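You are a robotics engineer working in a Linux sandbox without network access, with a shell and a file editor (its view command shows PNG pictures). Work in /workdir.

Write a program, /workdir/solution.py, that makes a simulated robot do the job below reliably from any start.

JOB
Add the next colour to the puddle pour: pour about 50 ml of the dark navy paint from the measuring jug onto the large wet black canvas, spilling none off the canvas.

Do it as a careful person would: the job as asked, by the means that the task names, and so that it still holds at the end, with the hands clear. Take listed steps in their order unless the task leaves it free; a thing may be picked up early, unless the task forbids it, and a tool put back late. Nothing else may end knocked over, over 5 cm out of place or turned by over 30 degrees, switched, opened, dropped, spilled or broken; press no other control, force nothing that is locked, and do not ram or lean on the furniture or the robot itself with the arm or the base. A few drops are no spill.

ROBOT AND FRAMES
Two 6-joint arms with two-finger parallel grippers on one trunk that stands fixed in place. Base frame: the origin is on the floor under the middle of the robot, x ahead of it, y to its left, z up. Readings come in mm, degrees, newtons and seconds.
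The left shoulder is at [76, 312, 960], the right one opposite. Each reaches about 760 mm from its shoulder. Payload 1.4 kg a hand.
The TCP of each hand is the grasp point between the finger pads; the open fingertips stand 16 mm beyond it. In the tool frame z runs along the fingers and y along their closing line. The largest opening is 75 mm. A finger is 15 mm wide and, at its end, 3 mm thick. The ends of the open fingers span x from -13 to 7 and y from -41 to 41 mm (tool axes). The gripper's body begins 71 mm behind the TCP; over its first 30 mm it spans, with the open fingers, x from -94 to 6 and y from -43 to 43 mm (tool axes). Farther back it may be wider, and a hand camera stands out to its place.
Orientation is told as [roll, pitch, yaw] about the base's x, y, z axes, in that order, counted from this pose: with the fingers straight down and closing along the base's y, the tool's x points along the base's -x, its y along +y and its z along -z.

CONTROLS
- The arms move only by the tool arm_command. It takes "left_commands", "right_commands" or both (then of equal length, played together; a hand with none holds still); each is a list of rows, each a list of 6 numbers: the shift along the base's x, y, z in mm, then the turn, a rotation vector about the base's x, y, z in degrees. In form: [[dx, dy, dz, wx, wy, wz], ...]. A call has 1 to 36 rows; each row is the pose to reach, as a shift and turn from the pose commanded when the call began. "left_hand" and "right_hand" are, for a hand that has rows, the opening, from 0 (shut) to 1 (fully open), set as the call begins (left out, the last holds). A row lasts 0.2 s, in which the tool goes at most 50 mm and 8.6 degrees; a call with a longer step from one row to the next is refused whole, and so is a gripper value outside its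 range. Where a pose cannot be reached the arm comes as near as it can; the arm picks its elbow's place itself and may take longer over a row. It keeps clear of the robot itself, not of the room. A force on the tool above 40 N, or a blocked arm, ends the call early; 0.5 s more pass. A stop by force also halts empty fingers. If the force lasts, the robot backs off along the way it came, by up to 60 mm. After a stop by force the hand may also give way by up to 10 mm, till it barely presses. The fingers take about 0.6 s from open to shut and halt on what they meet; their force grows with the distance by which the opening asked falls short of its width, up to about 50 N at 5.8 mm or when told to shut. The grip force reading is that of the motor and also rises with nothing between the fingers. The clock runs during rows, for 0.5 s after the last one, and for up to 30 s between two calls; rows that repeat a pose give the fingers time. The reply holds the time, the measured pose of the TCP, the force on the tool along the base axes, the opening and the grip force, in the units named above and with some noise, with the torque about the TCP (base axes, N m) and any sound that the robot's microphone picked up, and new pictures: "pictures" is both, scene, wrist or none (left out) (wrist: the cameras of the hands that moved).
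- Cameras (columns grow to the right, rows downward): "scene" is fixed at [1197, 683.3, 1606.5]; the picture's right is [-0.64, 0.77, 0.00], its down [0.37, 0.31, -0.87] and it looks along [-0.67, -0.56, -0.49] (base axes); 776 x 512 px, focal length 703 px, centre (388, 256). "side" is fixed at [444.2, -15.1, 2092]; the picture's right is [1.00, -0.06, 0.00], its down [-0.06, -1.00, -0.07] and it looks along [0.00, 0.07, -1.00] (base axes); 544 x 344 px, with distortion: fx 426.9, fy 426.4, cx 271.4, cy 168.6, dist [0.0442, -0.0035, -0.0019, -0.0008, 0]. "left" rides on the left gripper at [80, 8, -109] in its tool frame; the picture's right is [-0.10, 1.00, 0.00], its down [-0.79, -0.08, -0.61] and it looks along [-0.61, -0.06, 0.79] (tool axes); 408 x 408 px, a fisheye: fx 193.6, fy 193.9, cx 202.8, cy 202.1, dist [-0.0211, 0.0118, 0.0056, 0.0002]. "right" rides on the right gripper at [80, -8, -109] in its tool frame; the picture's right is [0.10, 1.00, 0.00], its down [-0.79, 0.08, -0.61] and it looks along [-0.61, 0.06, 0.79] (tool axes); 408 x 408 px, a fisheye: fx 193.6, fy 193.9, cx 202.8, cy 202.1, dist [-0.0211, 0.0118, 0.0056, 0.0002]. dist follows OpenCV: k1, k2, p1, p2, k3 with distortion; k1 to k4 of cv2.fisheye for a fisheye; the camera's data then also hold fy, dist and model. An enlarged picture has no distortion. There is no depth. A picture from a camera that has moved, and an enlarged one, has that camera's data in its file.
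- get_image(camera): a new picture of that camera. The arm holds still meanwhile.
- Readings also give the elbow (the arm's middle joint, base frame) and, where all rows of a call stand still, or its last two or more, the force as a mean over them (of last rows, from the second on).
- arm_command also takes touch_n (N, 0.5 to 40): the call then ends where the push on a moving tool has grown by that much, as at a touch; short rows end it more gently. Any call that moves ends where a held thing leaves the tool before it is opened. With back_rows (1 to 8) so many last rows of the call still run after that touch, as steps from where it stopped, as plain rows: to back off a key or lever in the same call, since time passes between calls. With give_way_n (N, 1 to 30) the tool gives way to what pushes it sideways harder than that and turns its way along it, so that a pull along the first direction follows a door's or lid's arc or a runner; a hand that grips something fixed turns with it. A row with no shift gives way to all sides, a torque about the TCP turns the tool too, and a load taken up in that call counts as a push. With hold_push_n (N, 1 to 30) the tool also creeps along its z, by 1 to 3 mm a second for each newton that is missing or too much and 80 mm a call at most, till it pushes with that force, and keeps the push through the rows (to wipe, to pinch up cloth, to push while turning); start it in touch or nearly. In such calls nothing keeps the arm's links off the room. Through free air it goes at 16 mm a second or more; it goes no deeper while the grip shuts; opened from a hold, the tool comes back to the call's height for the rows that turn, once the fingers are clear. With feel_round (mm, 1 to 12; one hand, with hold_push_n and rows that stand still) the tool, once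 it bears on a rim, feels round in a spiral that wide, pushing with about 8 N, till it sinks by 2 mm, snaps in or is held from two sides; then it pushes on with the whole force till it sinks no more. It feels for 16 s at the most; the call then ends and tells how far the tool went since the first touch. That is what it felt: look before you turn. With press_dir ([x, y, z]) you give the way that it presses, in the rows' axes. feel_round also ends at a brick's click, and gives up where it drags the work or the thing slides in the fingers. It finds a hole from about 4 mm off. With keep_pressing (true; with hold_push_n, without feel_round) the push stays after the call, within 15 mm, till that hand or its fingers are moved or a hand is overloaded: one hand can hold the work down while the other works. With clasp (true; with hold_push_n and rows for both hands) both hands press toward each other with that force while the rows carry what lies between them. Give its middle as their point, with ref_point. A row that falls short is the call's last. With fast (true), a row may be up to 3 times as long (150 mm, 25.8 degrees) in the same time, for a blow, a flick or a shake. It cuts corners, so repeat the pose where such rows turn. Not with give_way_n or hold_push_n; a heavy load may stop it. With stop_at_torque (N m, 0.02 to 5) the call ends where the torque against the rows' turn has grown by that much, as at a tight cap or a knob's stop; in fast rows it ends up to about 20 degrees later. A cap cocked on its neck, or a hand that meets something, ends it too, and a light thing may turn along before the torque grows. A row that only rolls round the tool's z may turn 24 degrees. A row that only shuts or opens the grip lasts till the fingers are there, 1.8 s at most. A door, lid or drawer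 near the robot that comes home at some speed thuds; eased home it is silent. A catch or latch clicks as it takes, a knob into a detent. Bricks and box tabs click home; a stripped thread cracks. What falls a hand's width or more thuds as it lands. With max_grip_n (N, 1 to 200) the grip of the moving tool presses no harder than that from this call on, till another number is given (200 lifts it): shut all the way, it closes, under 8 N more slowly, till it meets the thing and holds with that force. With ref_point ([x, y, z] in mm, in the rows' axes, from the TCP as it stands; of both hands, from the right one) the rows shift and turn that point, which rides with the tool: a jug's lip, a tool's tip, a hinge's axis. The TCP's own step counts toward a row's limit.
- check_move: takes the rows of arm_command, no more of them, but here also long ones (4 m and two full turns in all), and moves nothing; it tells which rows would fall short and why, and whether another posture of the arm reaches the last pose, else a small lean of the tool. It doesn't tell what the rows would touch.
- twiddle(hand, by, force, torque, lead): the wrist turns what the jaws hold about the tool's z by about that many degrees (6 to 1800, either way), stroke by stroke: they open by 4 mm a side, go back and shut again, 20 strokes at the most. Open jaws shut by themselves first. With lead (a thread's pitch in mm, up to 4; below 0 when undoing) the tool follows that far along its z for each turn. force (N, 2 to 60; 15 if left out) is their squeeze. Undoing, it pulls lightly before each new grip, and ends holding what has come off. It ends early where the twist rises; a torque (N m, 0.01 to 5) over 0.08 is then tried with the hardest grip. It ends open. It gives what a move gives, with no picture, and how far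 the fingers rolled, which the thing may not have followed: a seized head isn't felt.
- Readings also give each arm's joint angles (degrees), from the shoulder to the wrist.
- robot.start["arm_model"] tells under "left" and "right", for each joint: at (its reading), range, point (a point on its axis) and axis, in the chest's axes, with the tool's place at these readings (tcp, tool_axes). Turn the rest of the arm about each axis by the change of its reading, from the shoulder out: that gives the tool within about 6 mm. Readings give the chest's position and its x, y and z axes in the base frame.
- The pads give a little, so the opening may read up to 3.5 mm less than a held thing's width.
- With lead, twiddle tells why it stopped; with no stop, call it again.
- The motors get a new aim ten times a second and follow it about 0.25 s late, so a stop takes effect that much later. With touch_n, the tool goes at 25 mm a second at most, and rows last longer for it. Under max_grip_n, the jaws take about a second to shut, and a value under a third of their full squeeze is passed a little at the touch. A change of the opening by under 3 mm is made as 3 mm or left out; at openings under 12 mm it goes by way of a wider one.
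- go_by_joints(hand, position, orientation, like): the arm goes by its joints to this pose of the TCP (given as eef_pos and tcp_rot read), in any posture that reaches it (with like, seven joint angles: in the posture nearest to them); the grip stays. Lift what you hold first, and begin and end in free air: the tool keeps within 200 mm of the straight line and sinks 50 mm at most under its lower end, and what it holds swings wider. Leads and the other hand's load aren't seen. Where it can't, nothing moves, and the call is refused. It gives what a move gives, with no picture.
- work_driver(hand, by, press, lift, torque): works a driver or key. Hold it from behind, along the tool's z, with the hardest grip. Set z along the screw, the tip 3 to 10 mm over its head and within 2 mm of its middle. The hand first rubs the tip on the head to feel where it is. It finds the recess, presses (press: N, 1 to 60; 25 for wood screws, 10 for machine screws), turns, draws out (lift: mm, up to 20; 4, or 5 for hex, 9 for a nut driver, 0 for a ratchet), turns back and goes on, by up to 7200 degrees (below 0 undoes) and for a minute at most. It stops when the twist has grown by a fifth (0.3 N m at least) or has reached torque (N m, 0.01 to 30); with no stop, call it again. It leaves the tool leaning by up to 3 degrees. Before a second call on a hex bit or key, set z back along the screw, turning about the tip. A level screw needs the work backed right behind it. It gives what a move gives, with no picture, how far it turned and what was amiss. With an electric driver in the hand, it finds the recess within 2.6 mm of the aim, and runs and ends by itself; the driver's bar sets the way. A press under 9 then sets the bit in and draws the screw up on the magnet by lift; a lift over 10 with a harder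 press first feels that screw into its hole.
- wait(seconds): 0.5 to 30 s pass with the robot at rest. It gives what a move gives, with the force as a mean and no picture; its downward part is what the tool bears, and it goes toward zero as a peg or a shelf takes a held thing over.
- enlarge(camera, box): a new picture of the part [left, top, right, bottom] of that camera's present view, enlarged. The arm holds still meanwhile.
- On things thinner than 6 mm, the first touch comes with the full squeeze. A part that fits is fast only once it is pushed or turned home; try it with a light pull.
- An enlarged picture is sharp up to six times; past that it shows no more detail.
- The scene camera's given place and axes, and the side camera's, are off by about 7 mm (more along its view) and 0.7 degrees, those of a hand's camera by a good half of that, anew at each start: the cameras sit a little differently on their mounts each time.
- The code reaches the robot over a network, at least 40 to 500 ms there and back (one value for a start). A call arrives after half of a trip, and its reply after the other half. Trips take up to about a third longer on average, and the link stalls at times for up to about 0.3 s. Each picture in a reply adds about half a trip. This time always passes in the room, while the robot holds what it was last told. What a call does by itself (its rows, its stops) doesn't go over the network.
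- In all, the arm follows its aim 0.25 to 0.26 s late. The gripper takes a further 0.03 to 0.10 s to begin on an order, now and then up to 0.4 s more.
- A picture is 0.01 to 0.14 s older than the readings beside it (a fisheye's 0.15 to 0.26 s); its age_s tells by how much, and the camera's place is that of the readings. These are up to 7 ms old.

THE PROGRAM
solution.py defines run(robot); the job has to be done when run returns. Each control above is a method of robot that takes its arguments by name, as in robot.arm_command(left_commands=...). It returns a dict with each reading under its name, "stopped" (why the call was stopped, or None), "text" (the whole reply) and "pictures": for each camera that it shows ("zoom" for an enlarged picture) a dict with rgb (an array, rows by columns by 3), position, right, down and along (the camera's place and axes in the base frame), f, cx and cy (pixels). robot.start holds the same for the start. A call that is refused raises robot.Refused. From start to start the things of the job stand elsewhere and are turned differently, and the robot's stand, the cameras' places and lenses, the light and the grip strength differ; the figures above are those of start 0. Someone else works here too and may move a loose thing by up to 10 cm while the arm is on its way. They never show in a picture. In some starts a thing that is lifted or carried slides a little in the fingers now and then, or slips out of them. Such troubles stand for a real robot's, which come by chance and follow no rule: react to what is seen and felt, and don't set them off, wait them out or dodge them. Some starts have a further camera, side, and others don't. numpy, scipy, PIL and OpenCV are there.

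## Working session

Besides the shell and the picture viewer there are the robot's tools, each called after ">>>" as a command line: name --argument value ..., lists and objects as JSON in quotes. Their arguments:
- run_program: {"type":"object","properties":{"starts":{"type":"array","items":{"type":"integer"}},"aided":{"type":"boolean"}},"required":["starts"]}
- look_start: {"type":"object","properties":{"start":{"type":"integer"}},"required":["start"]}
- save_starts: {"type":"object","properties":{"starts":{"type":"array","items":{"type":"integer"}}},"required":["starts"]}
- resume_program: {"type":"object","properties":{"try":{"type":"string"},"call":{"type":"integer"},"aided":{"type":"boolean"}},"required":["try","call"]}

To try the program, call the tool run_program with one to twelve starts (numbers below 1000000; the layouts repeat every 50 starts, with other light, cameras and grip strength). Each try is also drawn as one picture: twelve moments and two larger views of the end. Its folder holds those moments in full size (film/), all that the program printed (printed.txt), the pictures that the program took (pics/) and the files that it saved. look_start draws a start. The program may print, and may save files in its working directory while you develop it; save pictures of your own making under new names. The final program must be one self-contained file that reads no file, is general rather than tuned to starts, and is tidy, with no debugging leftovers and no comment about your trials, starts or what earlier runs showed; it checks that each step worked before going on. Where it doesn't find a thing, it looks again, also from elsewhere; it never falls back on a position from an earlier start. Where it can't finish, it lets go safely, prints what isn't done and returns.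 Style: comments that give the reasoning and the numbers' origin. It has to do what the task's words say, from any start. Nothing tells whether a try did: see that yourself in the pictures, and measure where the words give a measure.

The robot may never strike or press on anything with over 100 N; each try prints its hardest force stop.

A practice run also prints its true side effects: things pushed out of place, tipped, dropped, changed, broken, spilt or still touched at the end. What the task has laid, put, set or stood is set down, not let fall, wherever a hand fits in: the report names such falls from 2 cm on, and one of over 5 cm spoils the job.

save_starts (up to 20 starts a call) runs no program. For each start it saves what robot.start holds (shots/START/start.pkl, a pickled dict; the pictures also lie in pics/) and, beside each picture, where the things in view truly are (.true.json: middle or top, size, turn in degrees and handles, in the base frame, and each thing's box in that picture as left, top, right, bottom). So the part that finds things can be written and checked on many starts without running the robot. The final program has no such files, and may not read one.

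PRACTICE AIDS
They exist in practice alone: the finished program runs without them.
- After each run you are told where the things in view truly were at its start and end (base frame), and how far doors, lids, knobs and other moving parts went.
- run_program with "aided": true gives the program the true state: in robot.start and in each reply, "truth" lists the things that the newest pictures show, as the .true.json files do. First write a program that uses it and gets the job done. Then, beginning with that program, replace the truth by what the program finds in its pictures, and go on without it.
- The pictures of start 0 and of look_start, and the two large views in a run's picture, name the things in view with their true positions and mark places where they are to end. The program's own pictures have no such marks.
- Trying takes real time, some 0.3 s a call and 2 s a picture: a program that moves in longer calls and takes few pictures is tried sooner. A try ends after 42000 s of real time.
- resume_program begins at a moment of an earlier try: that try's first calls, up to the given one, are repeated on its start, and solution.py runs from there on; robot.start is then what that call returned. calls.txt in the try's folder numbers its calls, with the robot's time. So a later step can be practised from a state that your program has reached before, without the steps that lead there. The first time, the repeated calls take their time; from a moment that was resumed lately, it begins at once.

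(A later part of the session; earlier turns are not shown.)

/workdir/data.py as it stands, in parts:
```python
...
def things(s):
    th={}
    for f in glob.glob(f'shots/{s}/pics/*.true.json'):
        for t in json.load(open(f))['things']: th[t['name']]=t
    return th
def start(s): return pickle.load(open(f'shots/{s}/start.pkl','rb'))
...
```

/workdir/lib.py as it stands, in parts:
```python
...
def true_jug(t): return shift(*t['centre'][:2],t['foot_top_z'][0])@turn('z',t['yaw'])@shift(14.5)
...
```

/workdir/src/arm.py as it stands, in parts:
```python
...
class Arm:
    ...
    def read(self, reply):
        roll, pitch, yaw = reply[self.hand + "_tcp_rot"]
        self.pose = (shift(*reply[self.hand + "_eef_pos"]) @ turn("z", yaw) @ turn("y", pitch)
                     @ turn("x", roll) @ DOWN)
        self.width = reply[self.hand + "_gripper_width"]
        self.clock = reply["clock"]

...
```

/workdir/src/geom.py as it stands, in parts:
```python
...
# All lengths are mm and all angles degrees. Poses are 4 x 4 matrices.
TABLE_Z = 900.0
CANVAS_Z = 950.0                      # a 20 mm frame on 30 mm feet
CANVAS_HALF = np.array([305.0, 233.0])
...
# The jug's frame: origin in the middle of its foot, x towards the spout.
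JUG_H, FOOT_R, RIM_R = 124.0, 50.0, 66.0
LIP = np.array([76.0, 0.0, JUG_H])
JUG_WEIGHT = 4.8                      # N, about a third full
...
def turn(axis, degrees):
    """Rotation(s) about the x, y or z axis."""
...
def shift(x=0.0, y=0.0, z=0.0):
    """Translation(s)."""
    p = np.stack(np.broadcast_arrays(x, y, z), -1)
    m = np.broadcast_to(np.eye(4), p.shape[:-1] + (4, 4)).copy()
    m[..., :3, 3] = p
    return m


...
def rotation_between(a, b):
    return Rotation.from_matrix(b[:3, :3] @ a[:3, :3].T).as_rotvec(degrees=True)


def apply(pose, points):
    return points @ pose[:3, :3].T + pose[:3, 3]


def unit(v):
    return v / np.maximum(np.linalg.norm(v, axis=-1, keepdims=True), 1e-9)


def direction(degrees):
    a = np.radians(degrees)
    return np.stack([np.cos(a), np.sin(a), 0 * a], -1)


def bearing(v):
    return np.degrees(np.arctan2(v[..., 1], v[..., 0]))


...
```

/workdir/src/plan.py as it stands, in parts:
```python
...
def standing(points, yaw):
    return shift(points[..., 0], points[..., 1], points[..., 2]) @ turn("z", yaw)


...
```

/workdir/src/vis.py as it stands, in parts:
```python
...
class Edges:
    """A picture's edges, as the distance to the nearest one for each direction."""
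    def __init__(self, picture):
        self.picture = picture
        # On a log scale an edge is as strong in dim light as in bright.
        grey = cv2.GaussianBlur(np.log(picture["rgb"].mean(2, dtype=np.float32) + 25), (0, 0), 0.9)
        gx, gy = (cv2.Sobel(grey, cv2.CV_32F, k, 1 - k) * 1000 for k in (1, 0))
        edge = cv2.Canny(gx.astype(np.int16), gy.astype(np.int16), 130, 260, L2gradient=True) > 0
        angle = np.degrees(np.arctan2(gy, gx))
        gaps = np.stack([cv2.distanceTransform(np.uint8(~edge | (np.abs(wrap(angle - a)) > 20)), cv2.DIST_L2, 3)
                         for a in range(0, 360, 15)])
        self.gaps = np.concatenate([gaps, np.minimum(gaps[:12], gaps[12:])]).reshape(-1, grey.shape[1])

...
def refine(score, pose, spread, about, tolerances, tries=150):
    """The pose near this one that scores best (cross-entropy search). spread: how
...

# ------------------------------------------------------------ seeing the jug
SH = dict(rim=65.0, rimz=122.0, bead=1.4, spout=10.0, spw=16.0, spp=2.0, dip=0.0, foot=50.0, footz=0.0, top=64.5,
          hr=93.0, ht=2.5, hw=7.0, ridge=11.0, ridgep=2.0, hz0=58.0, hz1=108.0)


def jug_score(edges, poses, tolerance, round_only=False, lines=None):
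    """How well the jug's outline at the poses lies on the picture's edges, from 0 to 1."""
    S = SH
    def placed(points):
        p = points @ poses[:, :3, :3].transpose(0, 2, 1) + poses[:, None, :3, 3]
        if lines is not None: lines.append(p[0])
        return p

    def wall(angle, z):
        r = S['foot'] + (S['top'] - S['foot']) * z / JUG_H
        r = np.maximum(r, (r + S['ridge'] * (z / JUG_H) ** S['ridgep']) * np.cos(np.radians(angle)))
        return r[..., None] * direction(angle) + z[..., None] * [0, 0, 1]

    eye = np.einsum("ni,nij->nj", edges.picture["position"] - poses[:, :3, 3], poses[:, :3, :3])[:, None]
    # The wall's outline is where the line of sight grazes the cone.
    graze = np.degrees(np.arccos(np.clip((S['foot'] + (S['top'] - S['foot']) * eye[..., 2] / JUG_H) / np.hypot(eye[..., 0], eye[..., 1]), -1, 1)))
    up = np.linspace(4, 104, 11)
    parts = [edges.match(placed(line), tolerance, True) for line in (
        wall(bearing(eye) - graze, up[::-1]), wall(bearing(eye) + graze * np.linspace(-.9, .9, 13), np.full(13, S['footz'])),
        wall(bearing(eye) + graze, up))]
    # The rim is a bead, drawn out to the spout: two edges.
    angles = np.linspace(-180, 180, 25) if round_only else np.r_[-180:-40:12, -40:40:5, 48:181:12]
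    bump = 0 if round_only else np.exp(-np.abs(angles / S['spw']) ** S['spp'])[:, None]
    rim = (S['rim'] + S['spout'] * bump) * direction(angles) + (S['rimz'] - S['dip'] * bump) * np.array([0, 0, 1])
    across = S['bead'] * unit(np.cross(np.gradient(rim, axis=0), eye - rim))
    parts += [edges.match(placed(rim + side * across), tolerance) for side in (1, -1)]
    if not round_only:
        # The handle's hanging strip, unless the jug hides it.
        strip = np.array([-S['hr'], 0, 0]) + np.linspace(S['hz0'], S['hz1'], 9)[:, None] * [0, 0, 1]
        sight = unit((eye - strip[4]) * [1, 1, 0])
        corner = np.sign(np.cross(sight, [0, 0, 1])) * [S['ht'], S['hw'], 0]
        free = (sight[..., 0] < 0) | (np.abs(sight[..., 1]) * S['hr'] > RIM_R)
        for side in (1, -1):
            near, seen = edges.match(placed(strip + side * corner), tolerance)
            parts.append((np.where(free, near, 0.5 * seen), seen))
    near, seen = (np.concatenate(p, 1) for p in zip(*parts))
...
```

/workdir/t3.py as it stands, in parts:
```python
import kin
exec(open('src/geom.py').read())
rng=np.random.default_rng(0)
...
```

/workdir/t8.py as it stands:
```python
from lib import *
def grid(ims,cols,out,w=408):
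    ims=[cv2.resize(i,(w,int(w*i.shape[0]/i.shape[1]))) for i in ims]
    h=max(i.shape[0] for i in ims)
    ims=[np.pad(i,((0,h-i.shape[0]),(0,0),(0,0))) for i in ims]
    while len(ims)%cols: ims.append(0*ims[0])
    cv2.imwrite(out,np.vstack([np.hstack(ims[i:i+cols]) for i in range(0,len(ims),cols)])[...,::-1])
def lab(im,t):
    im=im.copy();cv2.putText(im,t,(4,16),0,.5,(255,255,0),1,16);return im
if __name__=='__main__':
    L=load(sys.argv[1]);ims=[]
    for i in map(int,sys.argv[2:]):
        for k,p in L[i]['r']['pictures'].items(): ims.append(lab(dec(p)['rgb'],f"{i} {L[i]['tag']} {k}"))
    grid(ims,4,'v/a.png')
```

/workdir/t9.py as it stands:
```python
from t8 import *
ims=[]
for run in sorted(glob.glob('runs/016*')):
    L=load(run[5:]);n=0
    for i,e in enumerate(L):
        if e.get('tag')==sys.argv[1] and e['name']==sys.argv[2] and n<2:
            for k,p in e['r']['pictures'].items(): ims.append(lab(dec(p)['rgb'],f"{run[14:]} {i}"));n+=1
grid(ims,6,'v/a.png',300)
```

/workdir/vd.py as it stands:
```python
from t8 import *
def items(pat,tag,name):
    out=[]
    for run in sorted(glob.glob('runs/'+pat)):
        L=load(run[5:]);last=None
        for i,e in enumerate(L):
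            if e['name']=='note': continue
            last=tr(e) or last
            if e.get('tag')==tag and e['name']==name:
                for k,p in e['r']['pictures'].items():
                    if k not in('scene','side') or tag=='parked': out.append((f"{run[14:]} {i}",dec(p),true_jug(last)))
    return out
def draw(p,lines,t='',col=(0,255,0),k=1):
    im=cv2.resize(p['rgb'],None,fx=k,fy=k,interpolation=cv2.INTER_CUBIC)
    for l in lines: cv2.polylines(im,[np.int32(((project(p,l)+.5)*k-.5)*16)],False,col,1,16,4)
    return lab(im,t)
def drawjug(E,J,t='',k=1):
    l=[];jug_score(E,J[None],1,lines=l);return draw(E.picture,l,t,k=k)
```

View /workdir/v/a.png

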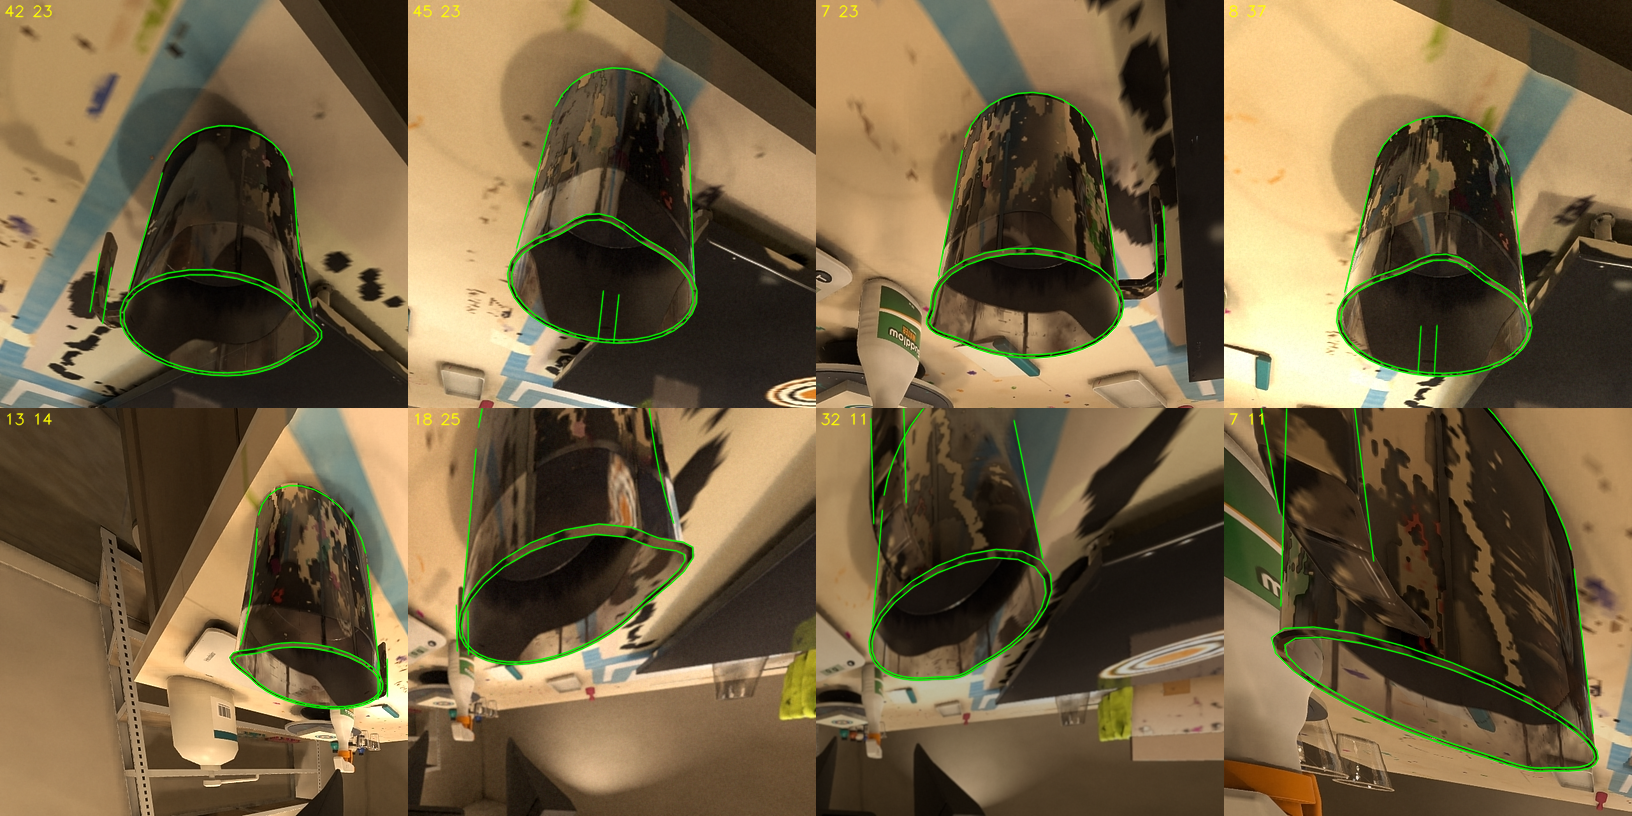

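```bash
cd /workdir; python - <<'E'
s=open('src/vis.py').read()
s=s[:s.index('# ------------------------------------------------------------ seeing the jug')]
s+='''# ------------------------------------------------------------ seeing the jug
def wall_radius(z):
    return FOOT_R + (RIM_R - FOOT_R) * z / JUG_H


def wall(angle, z):
    """Points of the jug's outline; the spout runs down its front as a ridge."""
    r = wall_radius(z)
    r = np.maximum(r, (r + SPOUT * (z / JUG_H) ** 2.5) * np.cos(np.radians(angle)))
    return r[..., None] * direction(angle) + z[..., None] * UP


def jug_score(edges, poses, tolerance, round_only=False):
    """How well the jug's outline at each pose lies on the picture's edges, from 0 to 1."""
    def match(points, dark_left=False):
        return edges.match(points @ poses[:, :3, :3].transpose(0, 2, 1) + poses[:, None, :3, 3],
                           tolerance, dark_left)

    eye = np.einsum("ni,nij->nj", edges.picture["position"] - poses[:, :3, 3], poses[:, :3, :3])[:, None]
    # Sides and foot: where the line of sight grazes the cone, dark on the inside.
    graze = np.degrees(np.arccos(np.clip(wall_radius(eye[..., 2]) / np.hypot(eye[..., 0], eye[..., 1]), -1, 1)))
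    up = np.linspace(4, 104, 11)
    parts = [match(wall(bearing(eye) - graze, up[::-1]), True),
             match(wall(bearing(eye) + graze * np.linspace(-0.9, 0.9, 13), np.ones(13)), True),
             match(wall(bearing(eye) + graze, up), True)]
    # The rim: both edges of a 2.6 mm bead that is drawn out to the spout.
    angles = np.linspace(-180, 180, 21) if round_only else np.r_[-180:-40:12, -35:36:5, 48:181:12]
    radius = RIM_R + (not round_only) * SPOUT * np.exp(-(angles[:, None] / 15) ** 2)
    rim = radius * direction(angles) + (JUG_H - 1.3) * UP
    across = 1.3 * unit(np.cross(np.gradient(rim, axis=0), eye - rim))
    parts += [match(rim + across), match(rim - across)]
    if not round_only:
        # The handle: a strip of 15 by 4 mm that hangs 92 mm from the axis, unless the jug hides it.
        strip = np.linspace([-92, 0, 42], [-92, 0, 98], 9)
        sight = unit((eye - strip[4]) * [1, 1, 0])
        corner = np.sign(np.cross(sight, UP)) * [2, 7.5, 0]
        free = (sight[..., 0] < 0) | (92 * np.abs(sight[..., 1]) > RIM_R)
        for near, seen in match(strip + corner), match(strip - corner):
            parts.append((np.where(free, near, 0.5 * seen), seen))
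    near, seen = (np.concatenate(p, 1) for p in zip(*parts))
    # What lies outside the picture counts as much as a chance match.
    return (near + 0.35 * ~seen).mean(1)


def lean(poses):
    return np.degrees(np.arccos(np.clip(poses[..., 2, 2], -1, 1)))


def grid(*ranges):
    return np.stack(np.meshgrid(*ranges), -1).reshape(-1, len(ranges))


def peaks(points, scores, apart, count):
    """The indices of the best points that lie this far apart."""
    found = []
    for i in np.argsort(-scores)[:3000]:
        if len(found) < count and all(np.linalg.norm(points[i] - points[j]) > apart for j in found):
            found.append(i)
    return found


def jug_places(edges, points, tolerance, apart, count):
    """The most jug-like of these places, however the jug is turned."""
    poses = standing(points, bearing(points - edges.picture["position"]))
    scores = np.concatenate([jug_score(edges, poses[i:i + 2000], tolerance, True)
                             for i in range(0, len(poses), 2000)])
    return poses[peaks(points, scores, apart, count)]


def fit_jug(edges, pose, mm, degrees, turned):
    """(score, pose) from a guess that is off by about so many mm, degrees of lean and of turn."""
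    upright = np.linalg.inv(pose)

    def score(poses, tolerance):
        return jug_score(edges, poses, tolerance) - 0.003 * (lean(upright @ poses) / degrees) ** 2

    return refine(score, pose, [mm, mm, mm, degrees, degrees, turned], 90 * UP, np.geomspace(mm, 1, 28))


def find_jug(picture, near, reach, heights):
    """(score, pose) of the jug within reach mm of a place, at one of these heights over it."""
    edges = Edges(picture)
    steps = np.arange(-reach, reach + 1, 7.0)
    fits = []
    for pose in jug_places(edges, near + grid(steps, steps, heights), 4, 22, 4):
        pose = refine(lambda p, t: jug_score(edges, p, t, True), pose, [6, 6, 6, 0, 0, 0], 0 * UP,
                      np.geomspace(4, 2, 8))[1]
        yaws = np.arange(0.0, 360.0, 5.0)
        scores = jug_score(edges, pose @ turn("z", yaws), 2.5)
        fits += [fit_jug(edges, pose @ turn("z", yaws[i]), 4, 2.5, 7) for i in peaks(direction(yaws), scores, 0.6, 4)]
    return max(fits, key=lambda f: f[0])


'''
open('src/vis.py','w').write(s)
s=open('src/geom.py').read()
s=s.replace("JUG_H, FOOT_R, RIM_R = 124.0, 50.0, 66.0\nLIP = np.array([76.0, 0.0, JUG_H])","JUG_H, FOOT_R, RIM_R, SPOUT = 124.0, 52.0, 66.5, 11.0\nLIP = np.array([RIM_R + SPOUT, 0.0, JUG_H])")
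s=s.replace("TABLE_Z = 900.0\n","UP = np.array([0.0, 0.0, 1.0])\nTABLE_Z = 900.0\n")
open('src/geom.py','w').write(s)
s=open('vd.py').read()
s=s[:s.index('def drawjug')]+'''class Rec:
    def __init__(s,p): s.picture=p;s.l=[]
    def match(s,l,t,d=False): s.l.append(l[0]);z=np.zeros((1,l.shape[1]-1));return z,z>0
def drawjug(p,J,t='',k=1):
    r=Rec(getattr(p,'picture',p));jug_score(r,J[None],1);return draw(r.picture,r.l,t,k=k)
def top(J): return apply(J,np.array([0,0,110.]))
'''
open('vd.py','w').write(s)
E
cat > t10.py <<'E'
from vd import *
ims=[];rng=np.random.default_rng(1)
for (n,p,J),(_,q,_) in zip(items('016*','A','enlarge'),items('016*','A','arm_command')):
    t=time.time();o=np.r_[rng.uniform(-90,90,2),0]
    s1,F1=find_jug(q,J[:3,3]+o,126,np.arange(-30,31,10))
    s,F=find_jug(p,F1[:3,3],21,np.arange(-20,21,10))
    print(n,'%.2f %.2f'%(s1,s),top(F)-top(J),rotation_between(J,F),'|',top(F1)-top(F),rotation_between(F,F1))
print(time.time()-t)
E
python t10.py
```

```text
0 9 0.67 0.74 [ 7.5 11.8 13.7] [ 0.9 -1.7  2.8] | [-0.5  0.3 -2.2] [ 0.1  0.5 -0.4]
0 23 0.72 0.69 [ 7.1 12.4 14.8] [ 1.8 -1.1  3.3] | [-2.1 -1.7  1.1] [-0.3 -0.5  0.5]
0 26 0.63 0.69 [13.9  7.1  1.6] [ 1.8 -1.  -0.3] | [ 4.3 -2.  -1.5] [ 1.1  2.6 24.8]
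13 9 0.61 0.69 [ -3.  -12.1 -13.1] [-2.7  3.  -0.2] | [ 2.9 -1.2 -3.3] [  8.3   7.1 157.9]
13 12 0.76 0.76 [14.1 -0.7 -0.5] [ 0.1  0.2 -0.7] | [-2.3  0.6  1.3] [-0.1  0.  -0.6]
15 9 0.63 0.72 [ -1.8 -10.  -16.1] [-3.6  2.2  0.1] | [ 2.4 -1.9 -0.9] [ 3.6  4.9 66.5]
15 24 0.66 0.68 [ -1.7 -12.4 -13.4] [-4.   2.1 -1.9] | [-0.8 -1.8  0.2] [-0.8 -0.6  1. ]
15 39 0.64 0.70 [ -1.1 -11.8 -13.3] [-4.   2.1  0.1] | [ 0.2 -2.6  0.8] [  -3.7   -6.2 -104.9]
15 54 0.63 0.62 [  2.  -14.3 -14.2] [  -3.6   -5.4 -167. ] | [-0.2 -1.9  1.4] [  6.3  10.3 163.6]
15 57 0.71 0.73 [-1.3 -7.7 16.3] [-1.9 -0.6 -0.9] | [-1.3 -0.8  0.6] [-0.3 -0.2 -1.1]
18 9 0.66 0.69 [ 7.7 -6.7 -2.4] [-1.   1.2  0.7] | [-2.  -4.1 -3.6] [-0. -0.  3.]
18 23 0.66 0.65 [ 7.5 -6.1 -2.8] [-0.8  0.8 -0.8] | [11.8 -2.9 -7.1] [-0.3 -2.4 -4. ]
24 9 0.71 0.73 [-2.7  3.3  1.3] [-1.5  0.9  1. ] | [ 0.3 -1.5  1. ] [ 0.2 -0.2 -1. ]
24 23 0.64 0.70 [-1.5 -0.4  1.8] [-1.3  0.9  1.3] | [-2.9 -1.4 -0.9] [-0.3  0.2  0.3]
24 26 0.68 0.67 [ -4.  -11.2   9.2] [-2.7  1.  -2.5] | [-0.9 -2.4 -2.2] [-0.6 -1.   2.1]
27 9 0.65 0.70 [ 4.6 10.  16.1] [ 1.2 -2.3 -1.1] | [ 1.3 -0.3  1.7] [ 0.2 -0.3 -0.4]
3 9 0.60 0.60 [11.2 16.3 34.6] [ 2.2 -4.6 -0. ] | [ 1.2 -0.5 -0.1] [-0.7 -0.  -0.4]
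3 24 0.60 0.65 [ 9.4 14.8 34.5] [ 2.8 -4.5 -0.9] | [ 0.4  1.1 -2.2] [-1.9 -0.4  0. ]
3 27 0.60 0.60 [ -2.5  11.1 -17.4] [ 1.1  3.9 -1.1] | [-3.5 -3.2  0.1] [ 1.1 -2.   7.5]
32 9 0.62 0.61 [  9.3 -10.5  -4.5] [ 0.6 -0.   1.7] | [-2.   3.3  1.8] [-1.5  2.4 -1.4]
32 23 0.69 0.72 [ 8.9 -7.5 -3.3] [-0.4  1.9  2.1] | [-1.2  1.4  0.6] [-0.1 -0.3  0.9]
42 9 0.68 0.81 [7.2 8.4 7.4] [ 1.9 -1.6  0.2] | [0.6 0.3 0.1] [ 0.7 -0.1 -0.4]
42 23 0.72 0.70 [ 4.  11.8  9.6] [ 2.7 -1.1  2.1] | [-2.1 -1.2  2.3] [-0.2 -0.4 -0.6]
42 26 0.68 0.68 [ 2.7  2.7 -7.3] [0.1 2.2 1.2] | [-0.4 -2.5  0. ] [ 0.8 -1.  -3.4]
45 9 0.71 0.74 [  0.5  -2.8 -12.7] [ 1.1  2.4 -3.6] | [ 0.8 -0.2  1.1] [-0.5 -0.3  0.6]
45 23 0.64 0.65 [  4.6  -5.8 -14.1] [ 0.4  2.  -3.6] | [-0.5 -1.5 -1.2] [-0.2 -0.  -4.3]
45 26 0.74 0.73 [  5.1 -10.3   1.1] [ 0.4 -0.6 -4.1] | [ 0.7 -4.3 -0.9] [-1.1 -1.   2.1]
7 9 0.63 0.73 [0.7 3.4 0.8] [ 5.1  0.5 -6.5] | [ 2.3 -1.5 -0.6] [ 0.2 -0.9  0.3]
7 23 0.69 0.76 [-1.2  3.7  1.2] [ 5.1  1.2 -4.4] | [-0.1  0.9 -0.5] [-0.1 -0.3  2.2]
8 9 0.67 0.75 [-2.1  8.  14.5] [-0.3 -2.2  1. ] | [-0.3 -1.8  0.3] [ 0.4 -0.4  0.9]
8 23 0.66 0.71 [-2.1  4.5 16.8] [-0.3 -2.4 -0.7] | [-0.9 -2.6  1.1] [ 0.8  0.6 -0.1]
8 37 0.69 0.75 [-1.5  4.3 16.6] [-0.1 -2.3  0.3] | [ 1.  -0.8 -0.4] [ 0.2 -0.1 -1.4]
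8 40 0.68 0.72 [-4.1 -8.5  3.4] [-0.1  0.5 -2.5] | [ 1.  -3.2 -3.2] [ 0.7  0.8 -1.1]
2.6605753898620605
```

```bash
cd /workdir
sed -i 's/^def grid(/def mosaic(/; s/    grid(ims/    mosaic(ims/' t8.py; sed -i 's/^grid(ims/mosaic(ims/' t9.py
cat > t12.py <<'E'
from vd import *
out=[]
for n,p,J in items('016*',sys.argv[1],sys.argv[2]):
    E=Edges(p);g=grid(np.arange(-40,41,5),np.arange(-40,41,5),np.arange(-40,41,10))
    P=shift(*g.T)@J;P=P[jug_score(E,P,4).argmax()]
    s,F=fit_jug(E,P,4,2.5,7);s2,F2=fit_jug(E,F,3,2.5,5)
    w=max((fit_jug(E,standing(F[:3,3],bearing(F[:3,0])+y),4,2.5,7)[0],y) for y in range(45,330,15))
    out.append('%s %.2f %.2f w %.2f %d'%(n,s,s2,*w))
for i in range(0,len(out),3): print(' | '.join(out[i:i+3]))
E
python t12.py A enlarge
```

```text
0 9 0.73 0.74 w 0.73 60 | 0 23 0.69 0.69 w 0.68 45 | 0 26 0.69 0.69 w 0.64 165
13 9 0.56 0.56 w 0.65 255 | 13 12 0.76 0.76 w 0.76 315 | 15 9 0.72 0.73 w 0.67 90
15 24 0.67 0.68 w 0.62 150 | 15 39 0.70 0.71 w 0.70 315 | 15 54 0.70 0.71 w 0.62 120
15 57 0.73 0.73 w 0.73 315 | 18 9 0.69 0.69 w 0.64 60 | 18 23 0.65 0.65 w 0.67 45
24 9 0.73 0.73 w 0.68 150 | 24 23 0.70 0.70 w 0.70 45 | 24 26 0.67 0.67 w 0.67 315
27 9 0.70 0.70 w 0.70 315 | 3 9 0.60 0.61 w 0.51 105 | 3 24 0.65 0.66 w 0.65 45
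3 27 0.59 0.59 w 0.59 90 | 32 9 0.61 0.61 w 0.61 60 | 32 23 0.72 0.72 w 0.62 225
42 9 0.81 0.81 w 0.81 300 | 42 23 0.70 0.71 w 0.69 210 | 42 26 0.68 0.69 w 0.69 315
45 9 0.62 0.74 w 0.67 45 | 45 23 0.65 0.66 w 0.62 195 | 45 26 0.73 0.73 w 0.73 315
7 9 0.73 0.75 w 0.73 45 | 7 23 0.50 0.50 w 0.52 60 | 8 9 0.74 0.75 w 0.75 315
8 23 0.71 0.71 w 0.71 45 | 8 37 0.75 0.75 w 0.67 90 | 8 40 0.72 0.72 w 0.69 45
```

```bash
cd /workdir; python - <<'E'
s=open('src/vis.py').read()
s=s[:s.index('def fit_jug(')]
s+='''def fit_jug(edges, pose, mm, degrees, turned):
    """(score, pose) from a guess that is off by about so many mm, degrees of lean and
    degrees of turn. With no turn, the spout and handle are left out."""
    back = np.linalg.inv(pose)

    def score(poses, tolerance):
        return jug_score(edges, poses, tolerance, not turned) - 0.002 * (lean(back @ poses) / degrees) ** 2

    return max((refine(score, pose, [wide, wide, wide, degrees, degrees, turned], 90 * UP, np.geomspace(wide, 1, 26))
                for wide in (mm, mm / 2)), key=lambda f: f[0])


def find_body(edges, near, reach, heights):
    """(score, pose) of the jug's body within reach mm of a place, at one of these heights over it."""
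    steps = np.arange(-reach, reach + 1, 7.0)
    return max((fit_jug(edges, pose, 6, 2.5, 0) for pose in jug_places(edges, near + grid(steps, steps, heights), 4, 15, 4)),
               key=lambda f: f[0])


def find_turn(edges, body):
    """(score, pose, lead): which way the spout points, and by how much that beats any other way."""
    yaws = np.arange(0.0, 360.0, 3.0)
    scores = jug_score(edges, body @ turn("z", yaws), 2)
    fits = [fit_jug(edges, body @ turn("z", yaws[i]), 3, 2, 4) for i in peaks(direction(yaws), scores, 0.6, 5)]
    score, pose = max(fits, key=lambda f: f[0])
    return score, pose, score - max(s for s, p in fits if p[:3, 0] @ pose[:3, 0] < 0.9)


'''
s=s.replace("np.linspace(-180, 180, 21) if","np.linspace(-180, 180, 29) if")
open('src/vis.py','w').write(s)
E
cat > t10.py <<'E'
from vd import *
ims=[];rng=np.random.default_rng(1);out=[]
for (n,p,J),(_,q,_) in zip(items('016*','A','enlarge'),items('016*','A','arm_command')):
    t=time.time();o=np.r_[rng.uniform(-90,90,2),0]
    s1,F1=find_body(Edges(q),J[:3,3]+o,126,np.arange(-40,41,10))
    E=Edges(p);s2,F2=find_body(E,F1[:3,3],21,np.arange(-14,15,7))
    s,F,lead=find_turn(E,F2)
    out.append('%s %.2f %.2f %.2f lead %.3f yaw %d d %d'%(n,s1,s2,s,lead,rotation_between(J,F)[2],np.linalg.norm(top(F1)-top(F))))
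    if lead<.045: ims.append(drawjug(E,F,n));ims.append(np.dstack([np.uint8(E.gaps.reshape(36,408,408).min(0)>0)*255]*3))
for i in range(0,len(out),3): print(' | '.join(out[i:i+3]))
print(time.time()-t);mosaic(ims[:12],4,'v/a.png')
E
python t10.py
```

```text
0 9 0.67 0.74 0.74 lead 0.090 yaw 2 d 2 | 0 23 0.69 0.77 0.69 lead 0.012 yaw 3 d 3 | 0 26 0.65 0.69 0.69 lead 0.050 yaw 0 d 3
13 9 0.66 0.71 0.70 lead 0.036 yaw 0 d 3 | 13 12 0.73 0.73 0.76 lead 0.046 yaw 0 d 2 | 15 9 0.64 0.67 0.72 lead 0.049 yaw 0 d 2
15 24 0.65 0.70 0.68 lead 0.039 yaw -1 d 1 | 15 39 0.68 0.72 0.71 lead 0.027 yaw 0 d 1 | 15 54 0.63 0.67 0.71 lead 0.081 yaw 0 d 1
15 57 0.68 0.78 0.73 lead 0.016 yaw 0 d 2 | 18 9 0.70 0.70 0.69 lead 0.049 yaw 0 d 6 | 18 23 0.64 0.66 0.67 lead 0.036 yaw 2 d 5
24 9 0.67 0.74 0.73 lead 0.047 yaw 0 d 4 | 24 23 0.65 0.71 0.70 lead 0.061 yaw 1 d 3 | 24 26 0.69 0.69 0.67 lead 0.011 yaw -2 d 3
27 9 0.70 0.72 0.70 lead 0.037 yaw 0 d 0 | 3 9 0.56 0.56 0.61 lead 0.085 yaw 0 d 2 | 3 24 0.60 0.62 0.66 lead 0.059 yaw 0 d 2
3 27 0.59 0.58 0.61 lead 0.000 yaw 106 d 5 | 32 9 0.56 0.58 0.61 lead 0.033 yaw 0 d 26 | 32 23 0.66 0.71 0.72 lead 0.097 yaw 2 d 1
42 9 0.71 0.76 0.81 lead 0.139 yaw 0 d 1 | 42 23 0.71 0.77 0.71 lead 0.012 yaw 2 d 1 | 42 26 0.69 0.71 0.69 lead 0.046 yaw 0 d 4
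45 9 0.65 0.73 0.74 lead 0.070 yaw -3 d 2 | 45 23 0.65 0.64 0.66 lead 0.033 yaw -3 d 4 | 45 26 0.71 0.70 0.73 lead 0.040 yaw -4 d 4
7 9 0.60 0.75 0.74 lead 0.084 yaw -6 d 2 | 7 23 0.63 0.73 0.78 lead 0.104 yaw -4 d 2 | 8 9 0.63 0.72 0.75 lead 0.114 yaw 0 d 3
8 23 0.66 0.72 0.71 lead 0.046 yaw 0 d 4 | 8 37 0.71 0.75 0.75 lead 0.077 yaw 0 d 2 | 8 40 0.67 0.72 0.72 lead 0.032 yaw -2 d 6
1.8095018863677979
```

View /workdir/v/a.png

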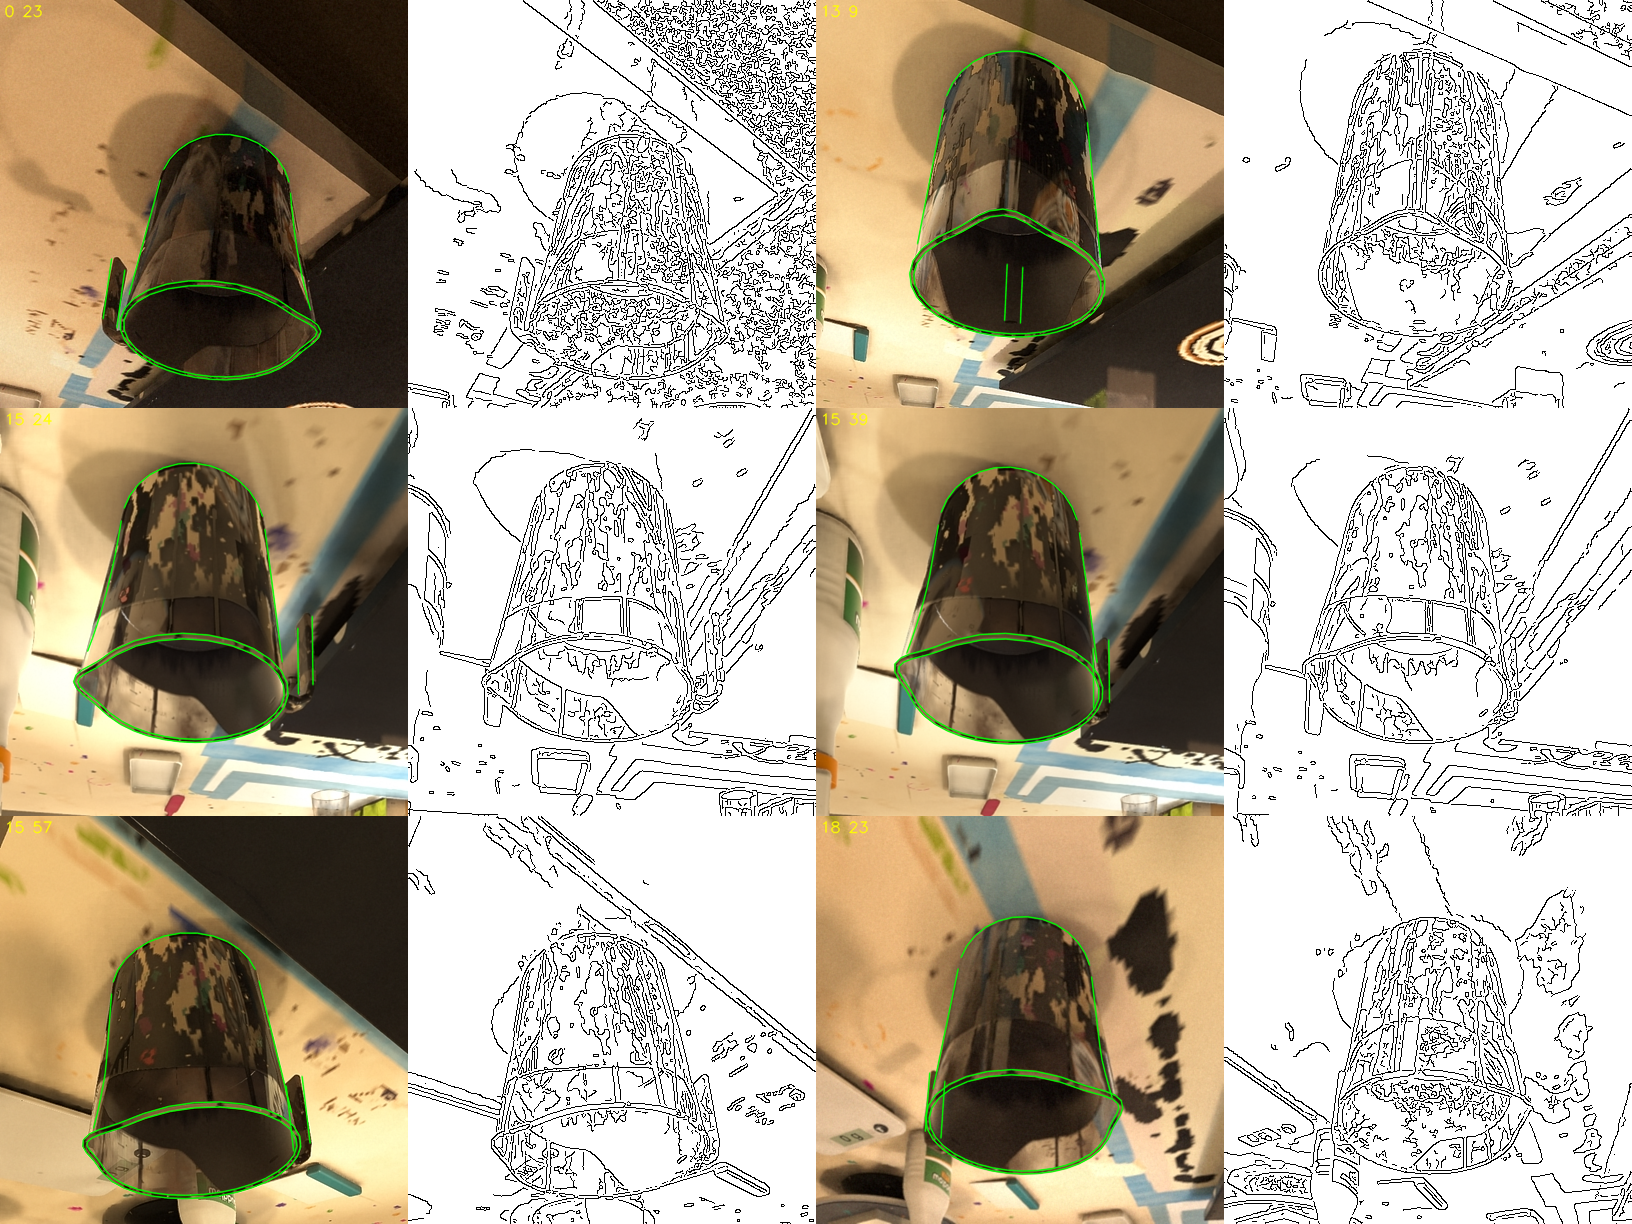

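```bash
cd /workdir; python - <<'E'
s=open('src/vis.py').read()
s=s.replace("angles = np.linspace(-180, 180, 29) if round_only else np.r_[-180:-40:12, -35:36:5, 48:181:12]","angles = np.linspace(-180, 180, 29 if round_only else 61)")
s=s.replace("edge = cv2.Canny(gx.astype(np.int16), gy.astype(np.int16), 130, 260, L2gradient=True) > 0","""# Weaker than twice the grain of the dark parts is no edge.
        least = max(130, 3.2 * np.percentile(np.hypot(gx, gy)[(grey < np.median(grey)) & (grey > np.log(28))], 25))
        edge = cv2.Canny(gx.astype(np.int16), gy.astype(np.int16), least, 2 * least, L2gradient=True) > 0""")
s=s.replace("strip = np.linspace([-92, 0, 42], [-92, 0, 98], 9)\n        sight = unit((eye - strip[4])","strip = np.linspace([-92, 0, 42], [-92, 0, 98], 9)\n        sight = unit((eye - strip[4])")
s=s.replace("free = (sight[..., 0] < 0) | (92 * np.abs(sight[..., 1]) > RIM_R)","free = 92 * np.abs(sight[..., 1]) > 62").replace("unless the jug hides it","where it stands out beside the jug")
open('src/vis.py','w').write(s)
E
python t10.py; cat > t13.py <<'E'
from vd import *
ims=[];out=[]
for n,p,J in items('016*','scenezoom','enlarge'):
    E=Edges(p);s2,F2=find_body(E,J[:3,3],42,[-10,0,10])
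    s,F,lead=find_turn(E,F2)
    out.append('%s %.2f %.2f lead %.3f yaw %d d %s'%(n,s2,s,lead,rotation_between(J,F)[2],(top(F)-top(J)).round()))
    ims.append(drawjug(E,F,n))
for i in range(0,len(out),2): print(' | '.join(out[i:i+2]))
mosaic(ims[:12],6,'v/a.png',300)
E
python t13.py
```

```text
0 9 0.66 0.72 0.71 lead 0.097 yaw 0 d 2 | 0 23 0.66 0.73 0.67 lead 0.003 yaw 4 d 2 | 0 26 0.64 0.68 0.68 lead 0.037 yaw 0 d 3
13 9 0.64 0.69 0.68 lead 0.019 yaw 0 d 2 | 13 12 0.73 0.73 0.74 lead 0.019 yaw -1 d 1 | 15 9 0.64 0.67 0.71 lead 0.023 yaw -2 d 2
15 24 0.65 0.69 0.69 lead 0.023 yaw 0 d 1 | 15 39 0.68 0.71 0.70 lead 0.001 yaw 0 d 1 | 15 54 0.63 0.67 0.69 lead 0.035 yaw -1 d 1
15 57 0.68 0.78 0.74 lead 0.003 yaw 130 d 2 | 18 9 0.69 0.67 0.65 lead 0.012 yaw 0 d 6 | 18 23 0.64 0.63 0.65 lead 0.022 yaw 2 d 5
24 9 0.67 0.71 0.74 lead 0.044 yaw 1 d 4 | 24 23 0.65 0.70 0.70 lead 0.022 yaw 2 d 4 | 24 26 0.69 0.64 0.68 lead 0.018 yaw -1 d 3
27 9 0.69 0.71 0.68 lead 0.013 yaw 0 d 0 | 3 9 0.56 0.55 0.61 lead 0.025 yaw 0 d 1 | 3 24 0.60 0.62 0.64 lead 0.001 yaw -2 d 2
3 27 0.59 0.49 0.58 lead 0.056 yaw 2 d 4 | 32 9 0.55 0.58 0.65 lead 0.063 yaw 0 d 29 | 32 23 0.66 0.70 0.68 lead 0.037 yaw 2 d 1
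42 9 0.70 0.76 0.80 lead 0.110 yaw -2 d 0 | 42 23 0.71 0.77 0.72 lead 0.017 yaw -118 d 2 | 42 26 0.69 0.70 0.70 lead 0.033 yaw -1 d 3
45 9 0.65 0.70 0.71 lead 0.048 yaw -5 d 2 | 45 23 0.63 0.62 0.67 lead 0.025 yaw -3 d 6 | 45 26 0.71 0.69 0.72 lead 0.004 yaw 101 d 4
7 9 0.59 0.75 0.76 lead 0.046 yaw -4 d 3 | 7 23 0.64 0.73 0.75 lead 0.039 yaw -5 d 2 | 8 9 0.62 0.68 0.76 lead 0.129 yaw 1 d 3
8 23 0.65 0.70 0.70 lead 0.020 yaw 1 d 5 | 8 37 0.68 0.73 0.73 lead 0.025 yaw 0 d 1 | 8 40 0.66 0.72 0.68 lead 0.000 yaw 132 d 7
1.9425694942474365
0 1 0.83 0.82 lead 0.056 yaw 0 d [-16.   3.  -1.] | 13 1 0.77 0.81 lead 0.071 yaw 1 d [-19.   8.   6.]
15 1 0.83 0.84 lead 0.063 yaw 0 d [ 2. -0. -7.] | 18 1 0.84 0.85 lead 0.073 yaw 1 d [ 8. -6.  1.]
24 1 0.85 0.85 lead 0.080 yaw -1 d [ -7. -15.  25.] | 27 1 0.84 0.84 lead 0.085 yaw 0 d [16. -6. -8.]
3 1 0.84 0.85 lead 0.078 yaw -2 d [ -8. -23.   2.] | 32 1 0.78 0.82 lead 0.074 yaw -2 d [ 6. 10. -3.]
42 1 0.80 0.84 lead 0.091 yaw -2 d [  8. -14.  -5.] | 45 1 0.80 0.83 lead 0.088 yaw 0 d [-11.  -5. -11.]
7 1 0.80 0.85 lead 0.103 yaw 1 d [  7. -18.   7.] | 8 1 0.81 0.84 lead 0.089 yaw -2 d [-3.  1. -1.]
```

View /workdir/v/a.png

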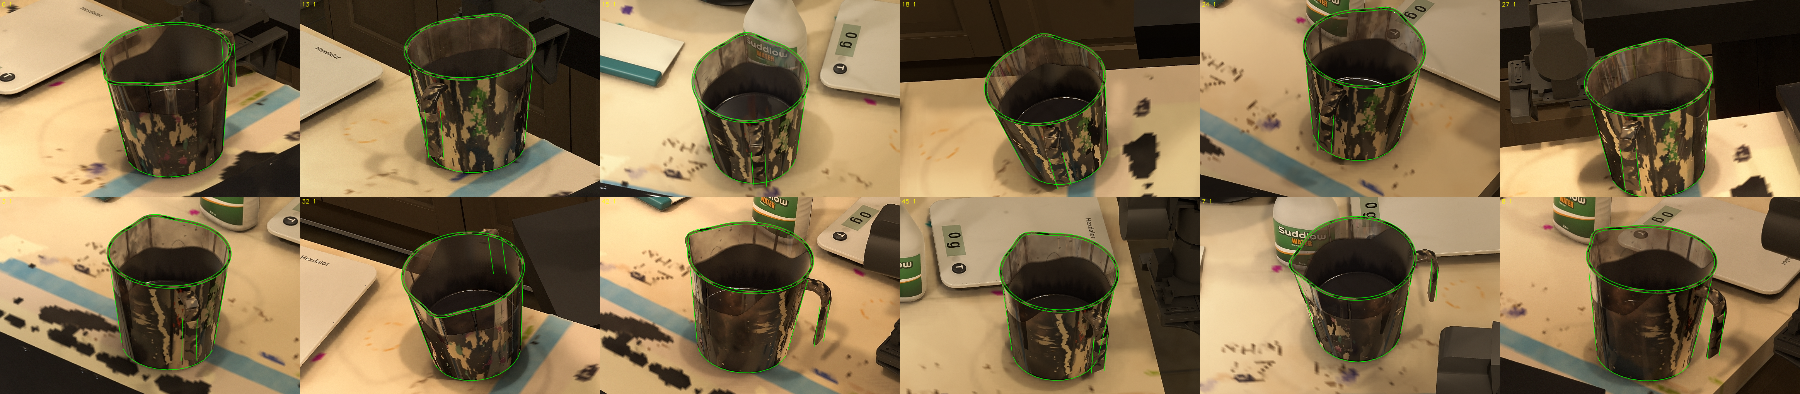

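```bash
cd /workdir
cat > t14.py <<'E'
from vd import *
for cam in('scene','side'):
  out=[]
  for s in range(50):
    p=start(s)['pictures'][cam];J=true_jug(things(s)['measuring jug']);t=time.time();E=Edges(p)
    P=jug_places(E,grid(np.arange(100,900,7.),np.arange(-750,750,7.),[900.]),4,60,12)
    sc=jug_score(E,P,4,True);d=np.linalg.norm(P[:,:3,3]-J[:3,3],axis=1);k=d.argmin()
    out.append('%d:%s'%(s,'r%d %.2f/%.2f d%d'%(k,sc[k],sc[1 if k==0 else 0],d[k]) if d[k]<70 else 'MISS'))
  print(cam,time.time()-t,' | '.join(out))
E
python t14.py
```

```text
scene 0.41266393661499023 0:r0 0.82/0.59 d15 | 1:r0 0.75/0.58 d15 | 2:r0 0.73/0.57 d10 | 3:r0 0.65/0.56 d27 | 4:r0 0.75/0.59 d12 | 5:r0 0.75/0.58 d18 | 6:r0 0.86/0.56 d13 | 7:r0 0.74/0.43 d27 | 8:r0 0.69/0.57 d5 | 9:r0 0.73/0.58 d11 | 10:r0 0.75/0.56 d17 | 11:r0 0.79/0.59 d0 | 12:r0 0.76/0.57 d6 | 13:r0 0.75/0.55 d26 | 14:r0 0.78/0.58 d22 | 15:r0 0.74/0.62 d1 | 16:r0 0.73/0.43 d12 | 17:r0 0.79/0.57 d13 | 18:r0 0.75/0.59 d6 | 19:r0 0.71/0.56 d10 | 20:r0 0.83/0.58 d14 | 21:r0 0.70/0.41 d22 | 22:r0 0.69/0.54 d42 | 23:r0 0.78/0.58 d25 | 24:r0 0.64/0.57 d42 | 25:r0 0.63/0.56 d10 | 26:r0 0.72/0.55 d10 | 27:r0 0.74/0.53 d23 | 28:r0 0.72/0.58 d7 | 29:r0 0.77/0.60 d36 | 30:r0 0.79/0.58 d18 | 31:r0 0.73/0.57 d9 | 32:r0 0.78/0.59 d12 | 33:r0 0.74/0.54 d3 | 34:r0 0.77/0.58 d4 | 35:r0 0.71/0.58 d7 | 36:r0 0.74/0.61 d8 | 37:r0 0.60/0.58 d30 | 38:r0 0.79/0.58 d19 | 39:r0 0.75/0.58 d10 | 40:r0 0.72/0.58 d4 | 41:r0 0.80/0.52 d12 | 42:r0 0.72/0.56 d9 | 43:r0 0.73/0.56 d28 | 44:r0 0.75/0.58 d23 | 45:r0 0.69/0.60 d10 | 46:r0 0.62/0.57 d33 | 47:r0 0.80/0.59 d15 | 48:r0 0.75/0.57 d7 | 49:r0 0.68/0.55 d17
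side 0.32048821449279785 0:r1 0.51/0.73 d12 | 1:r2 0.49/0.77 d0 | 2:r0 0.68/0.62 d2 | 3:r1 0.63/0.73 d4 | 4:r0 0.67/0.62 d8 | 5:r1 0.66/0.73 d9 | 6:r0 0.74/0.57 d2 | 7:r0 0.75/0.46 d11 | 8:r0 0.75/0.57 d5 | 9:r1 0.74/0.75 d7 | 10:r1 0.70/0.80 d7 | 11:r1 0.69/0.78 d6 | 12:r0 0.66/0.53 d9 | 13:r0 0.77/0.62 d10 | 14:r1 0.64/0.76 d9 | 15:r0 0.74/0.65 d8 | 16:r0 0.79/0.61 d11 | 17:r2 0.51/0.61 d6 | 18:r1 0.61/0.71 d21 | 19:r1 0.63/0.70 d6 | 20:r0 0.70/0.53 d10 | 21:r0 0.71/0.47 d9 | 22:r1 0.60/0.68 d11 | 23:r0 0.77/0.53 d5 | 24:r1 0.60/0.64 d2 | 25:r1 0.48/0.48 d18 | 26:r0 0.73/0.70 d3 | 27:r1 0.64/0.71 d7 | 28:r1 0.67/0.76 d9 | 29:r0 0.62/0.51 d4 | 30:r0 0.79/0.73 d16 | 31:r1 0.50/0.68 d8 | 32:r1 0.62/0.64 d41 | 33:r1 0.73/0.77 d7 | 34:r1 0.74/0.75 d7 | 35:r1 0.71/0.77 d20 | 36:r1 0.71/0.73 d7 | 37:r1 0.66/0.67 d7 | 38:r0 0.68/0.63 d9 | 39:r1 0.41/0.59 d9 | 40:r1 0.69/0.70 d12 | 41:r1 0.73/0.76 d17 | 42:r0 0.65/0.63 d10 | 43:r0 0.64/0.50 d13 | 44:r0 0.75/0.60 d5 | 45:r0 0.68/0.61 d8 | 46:r1 0.72/0.77 d10 | 47:r0 0.58/0.51 d9 | 48:r1 0.59/0.72 d8 | 49:r1 0.68/0.75 d3
```

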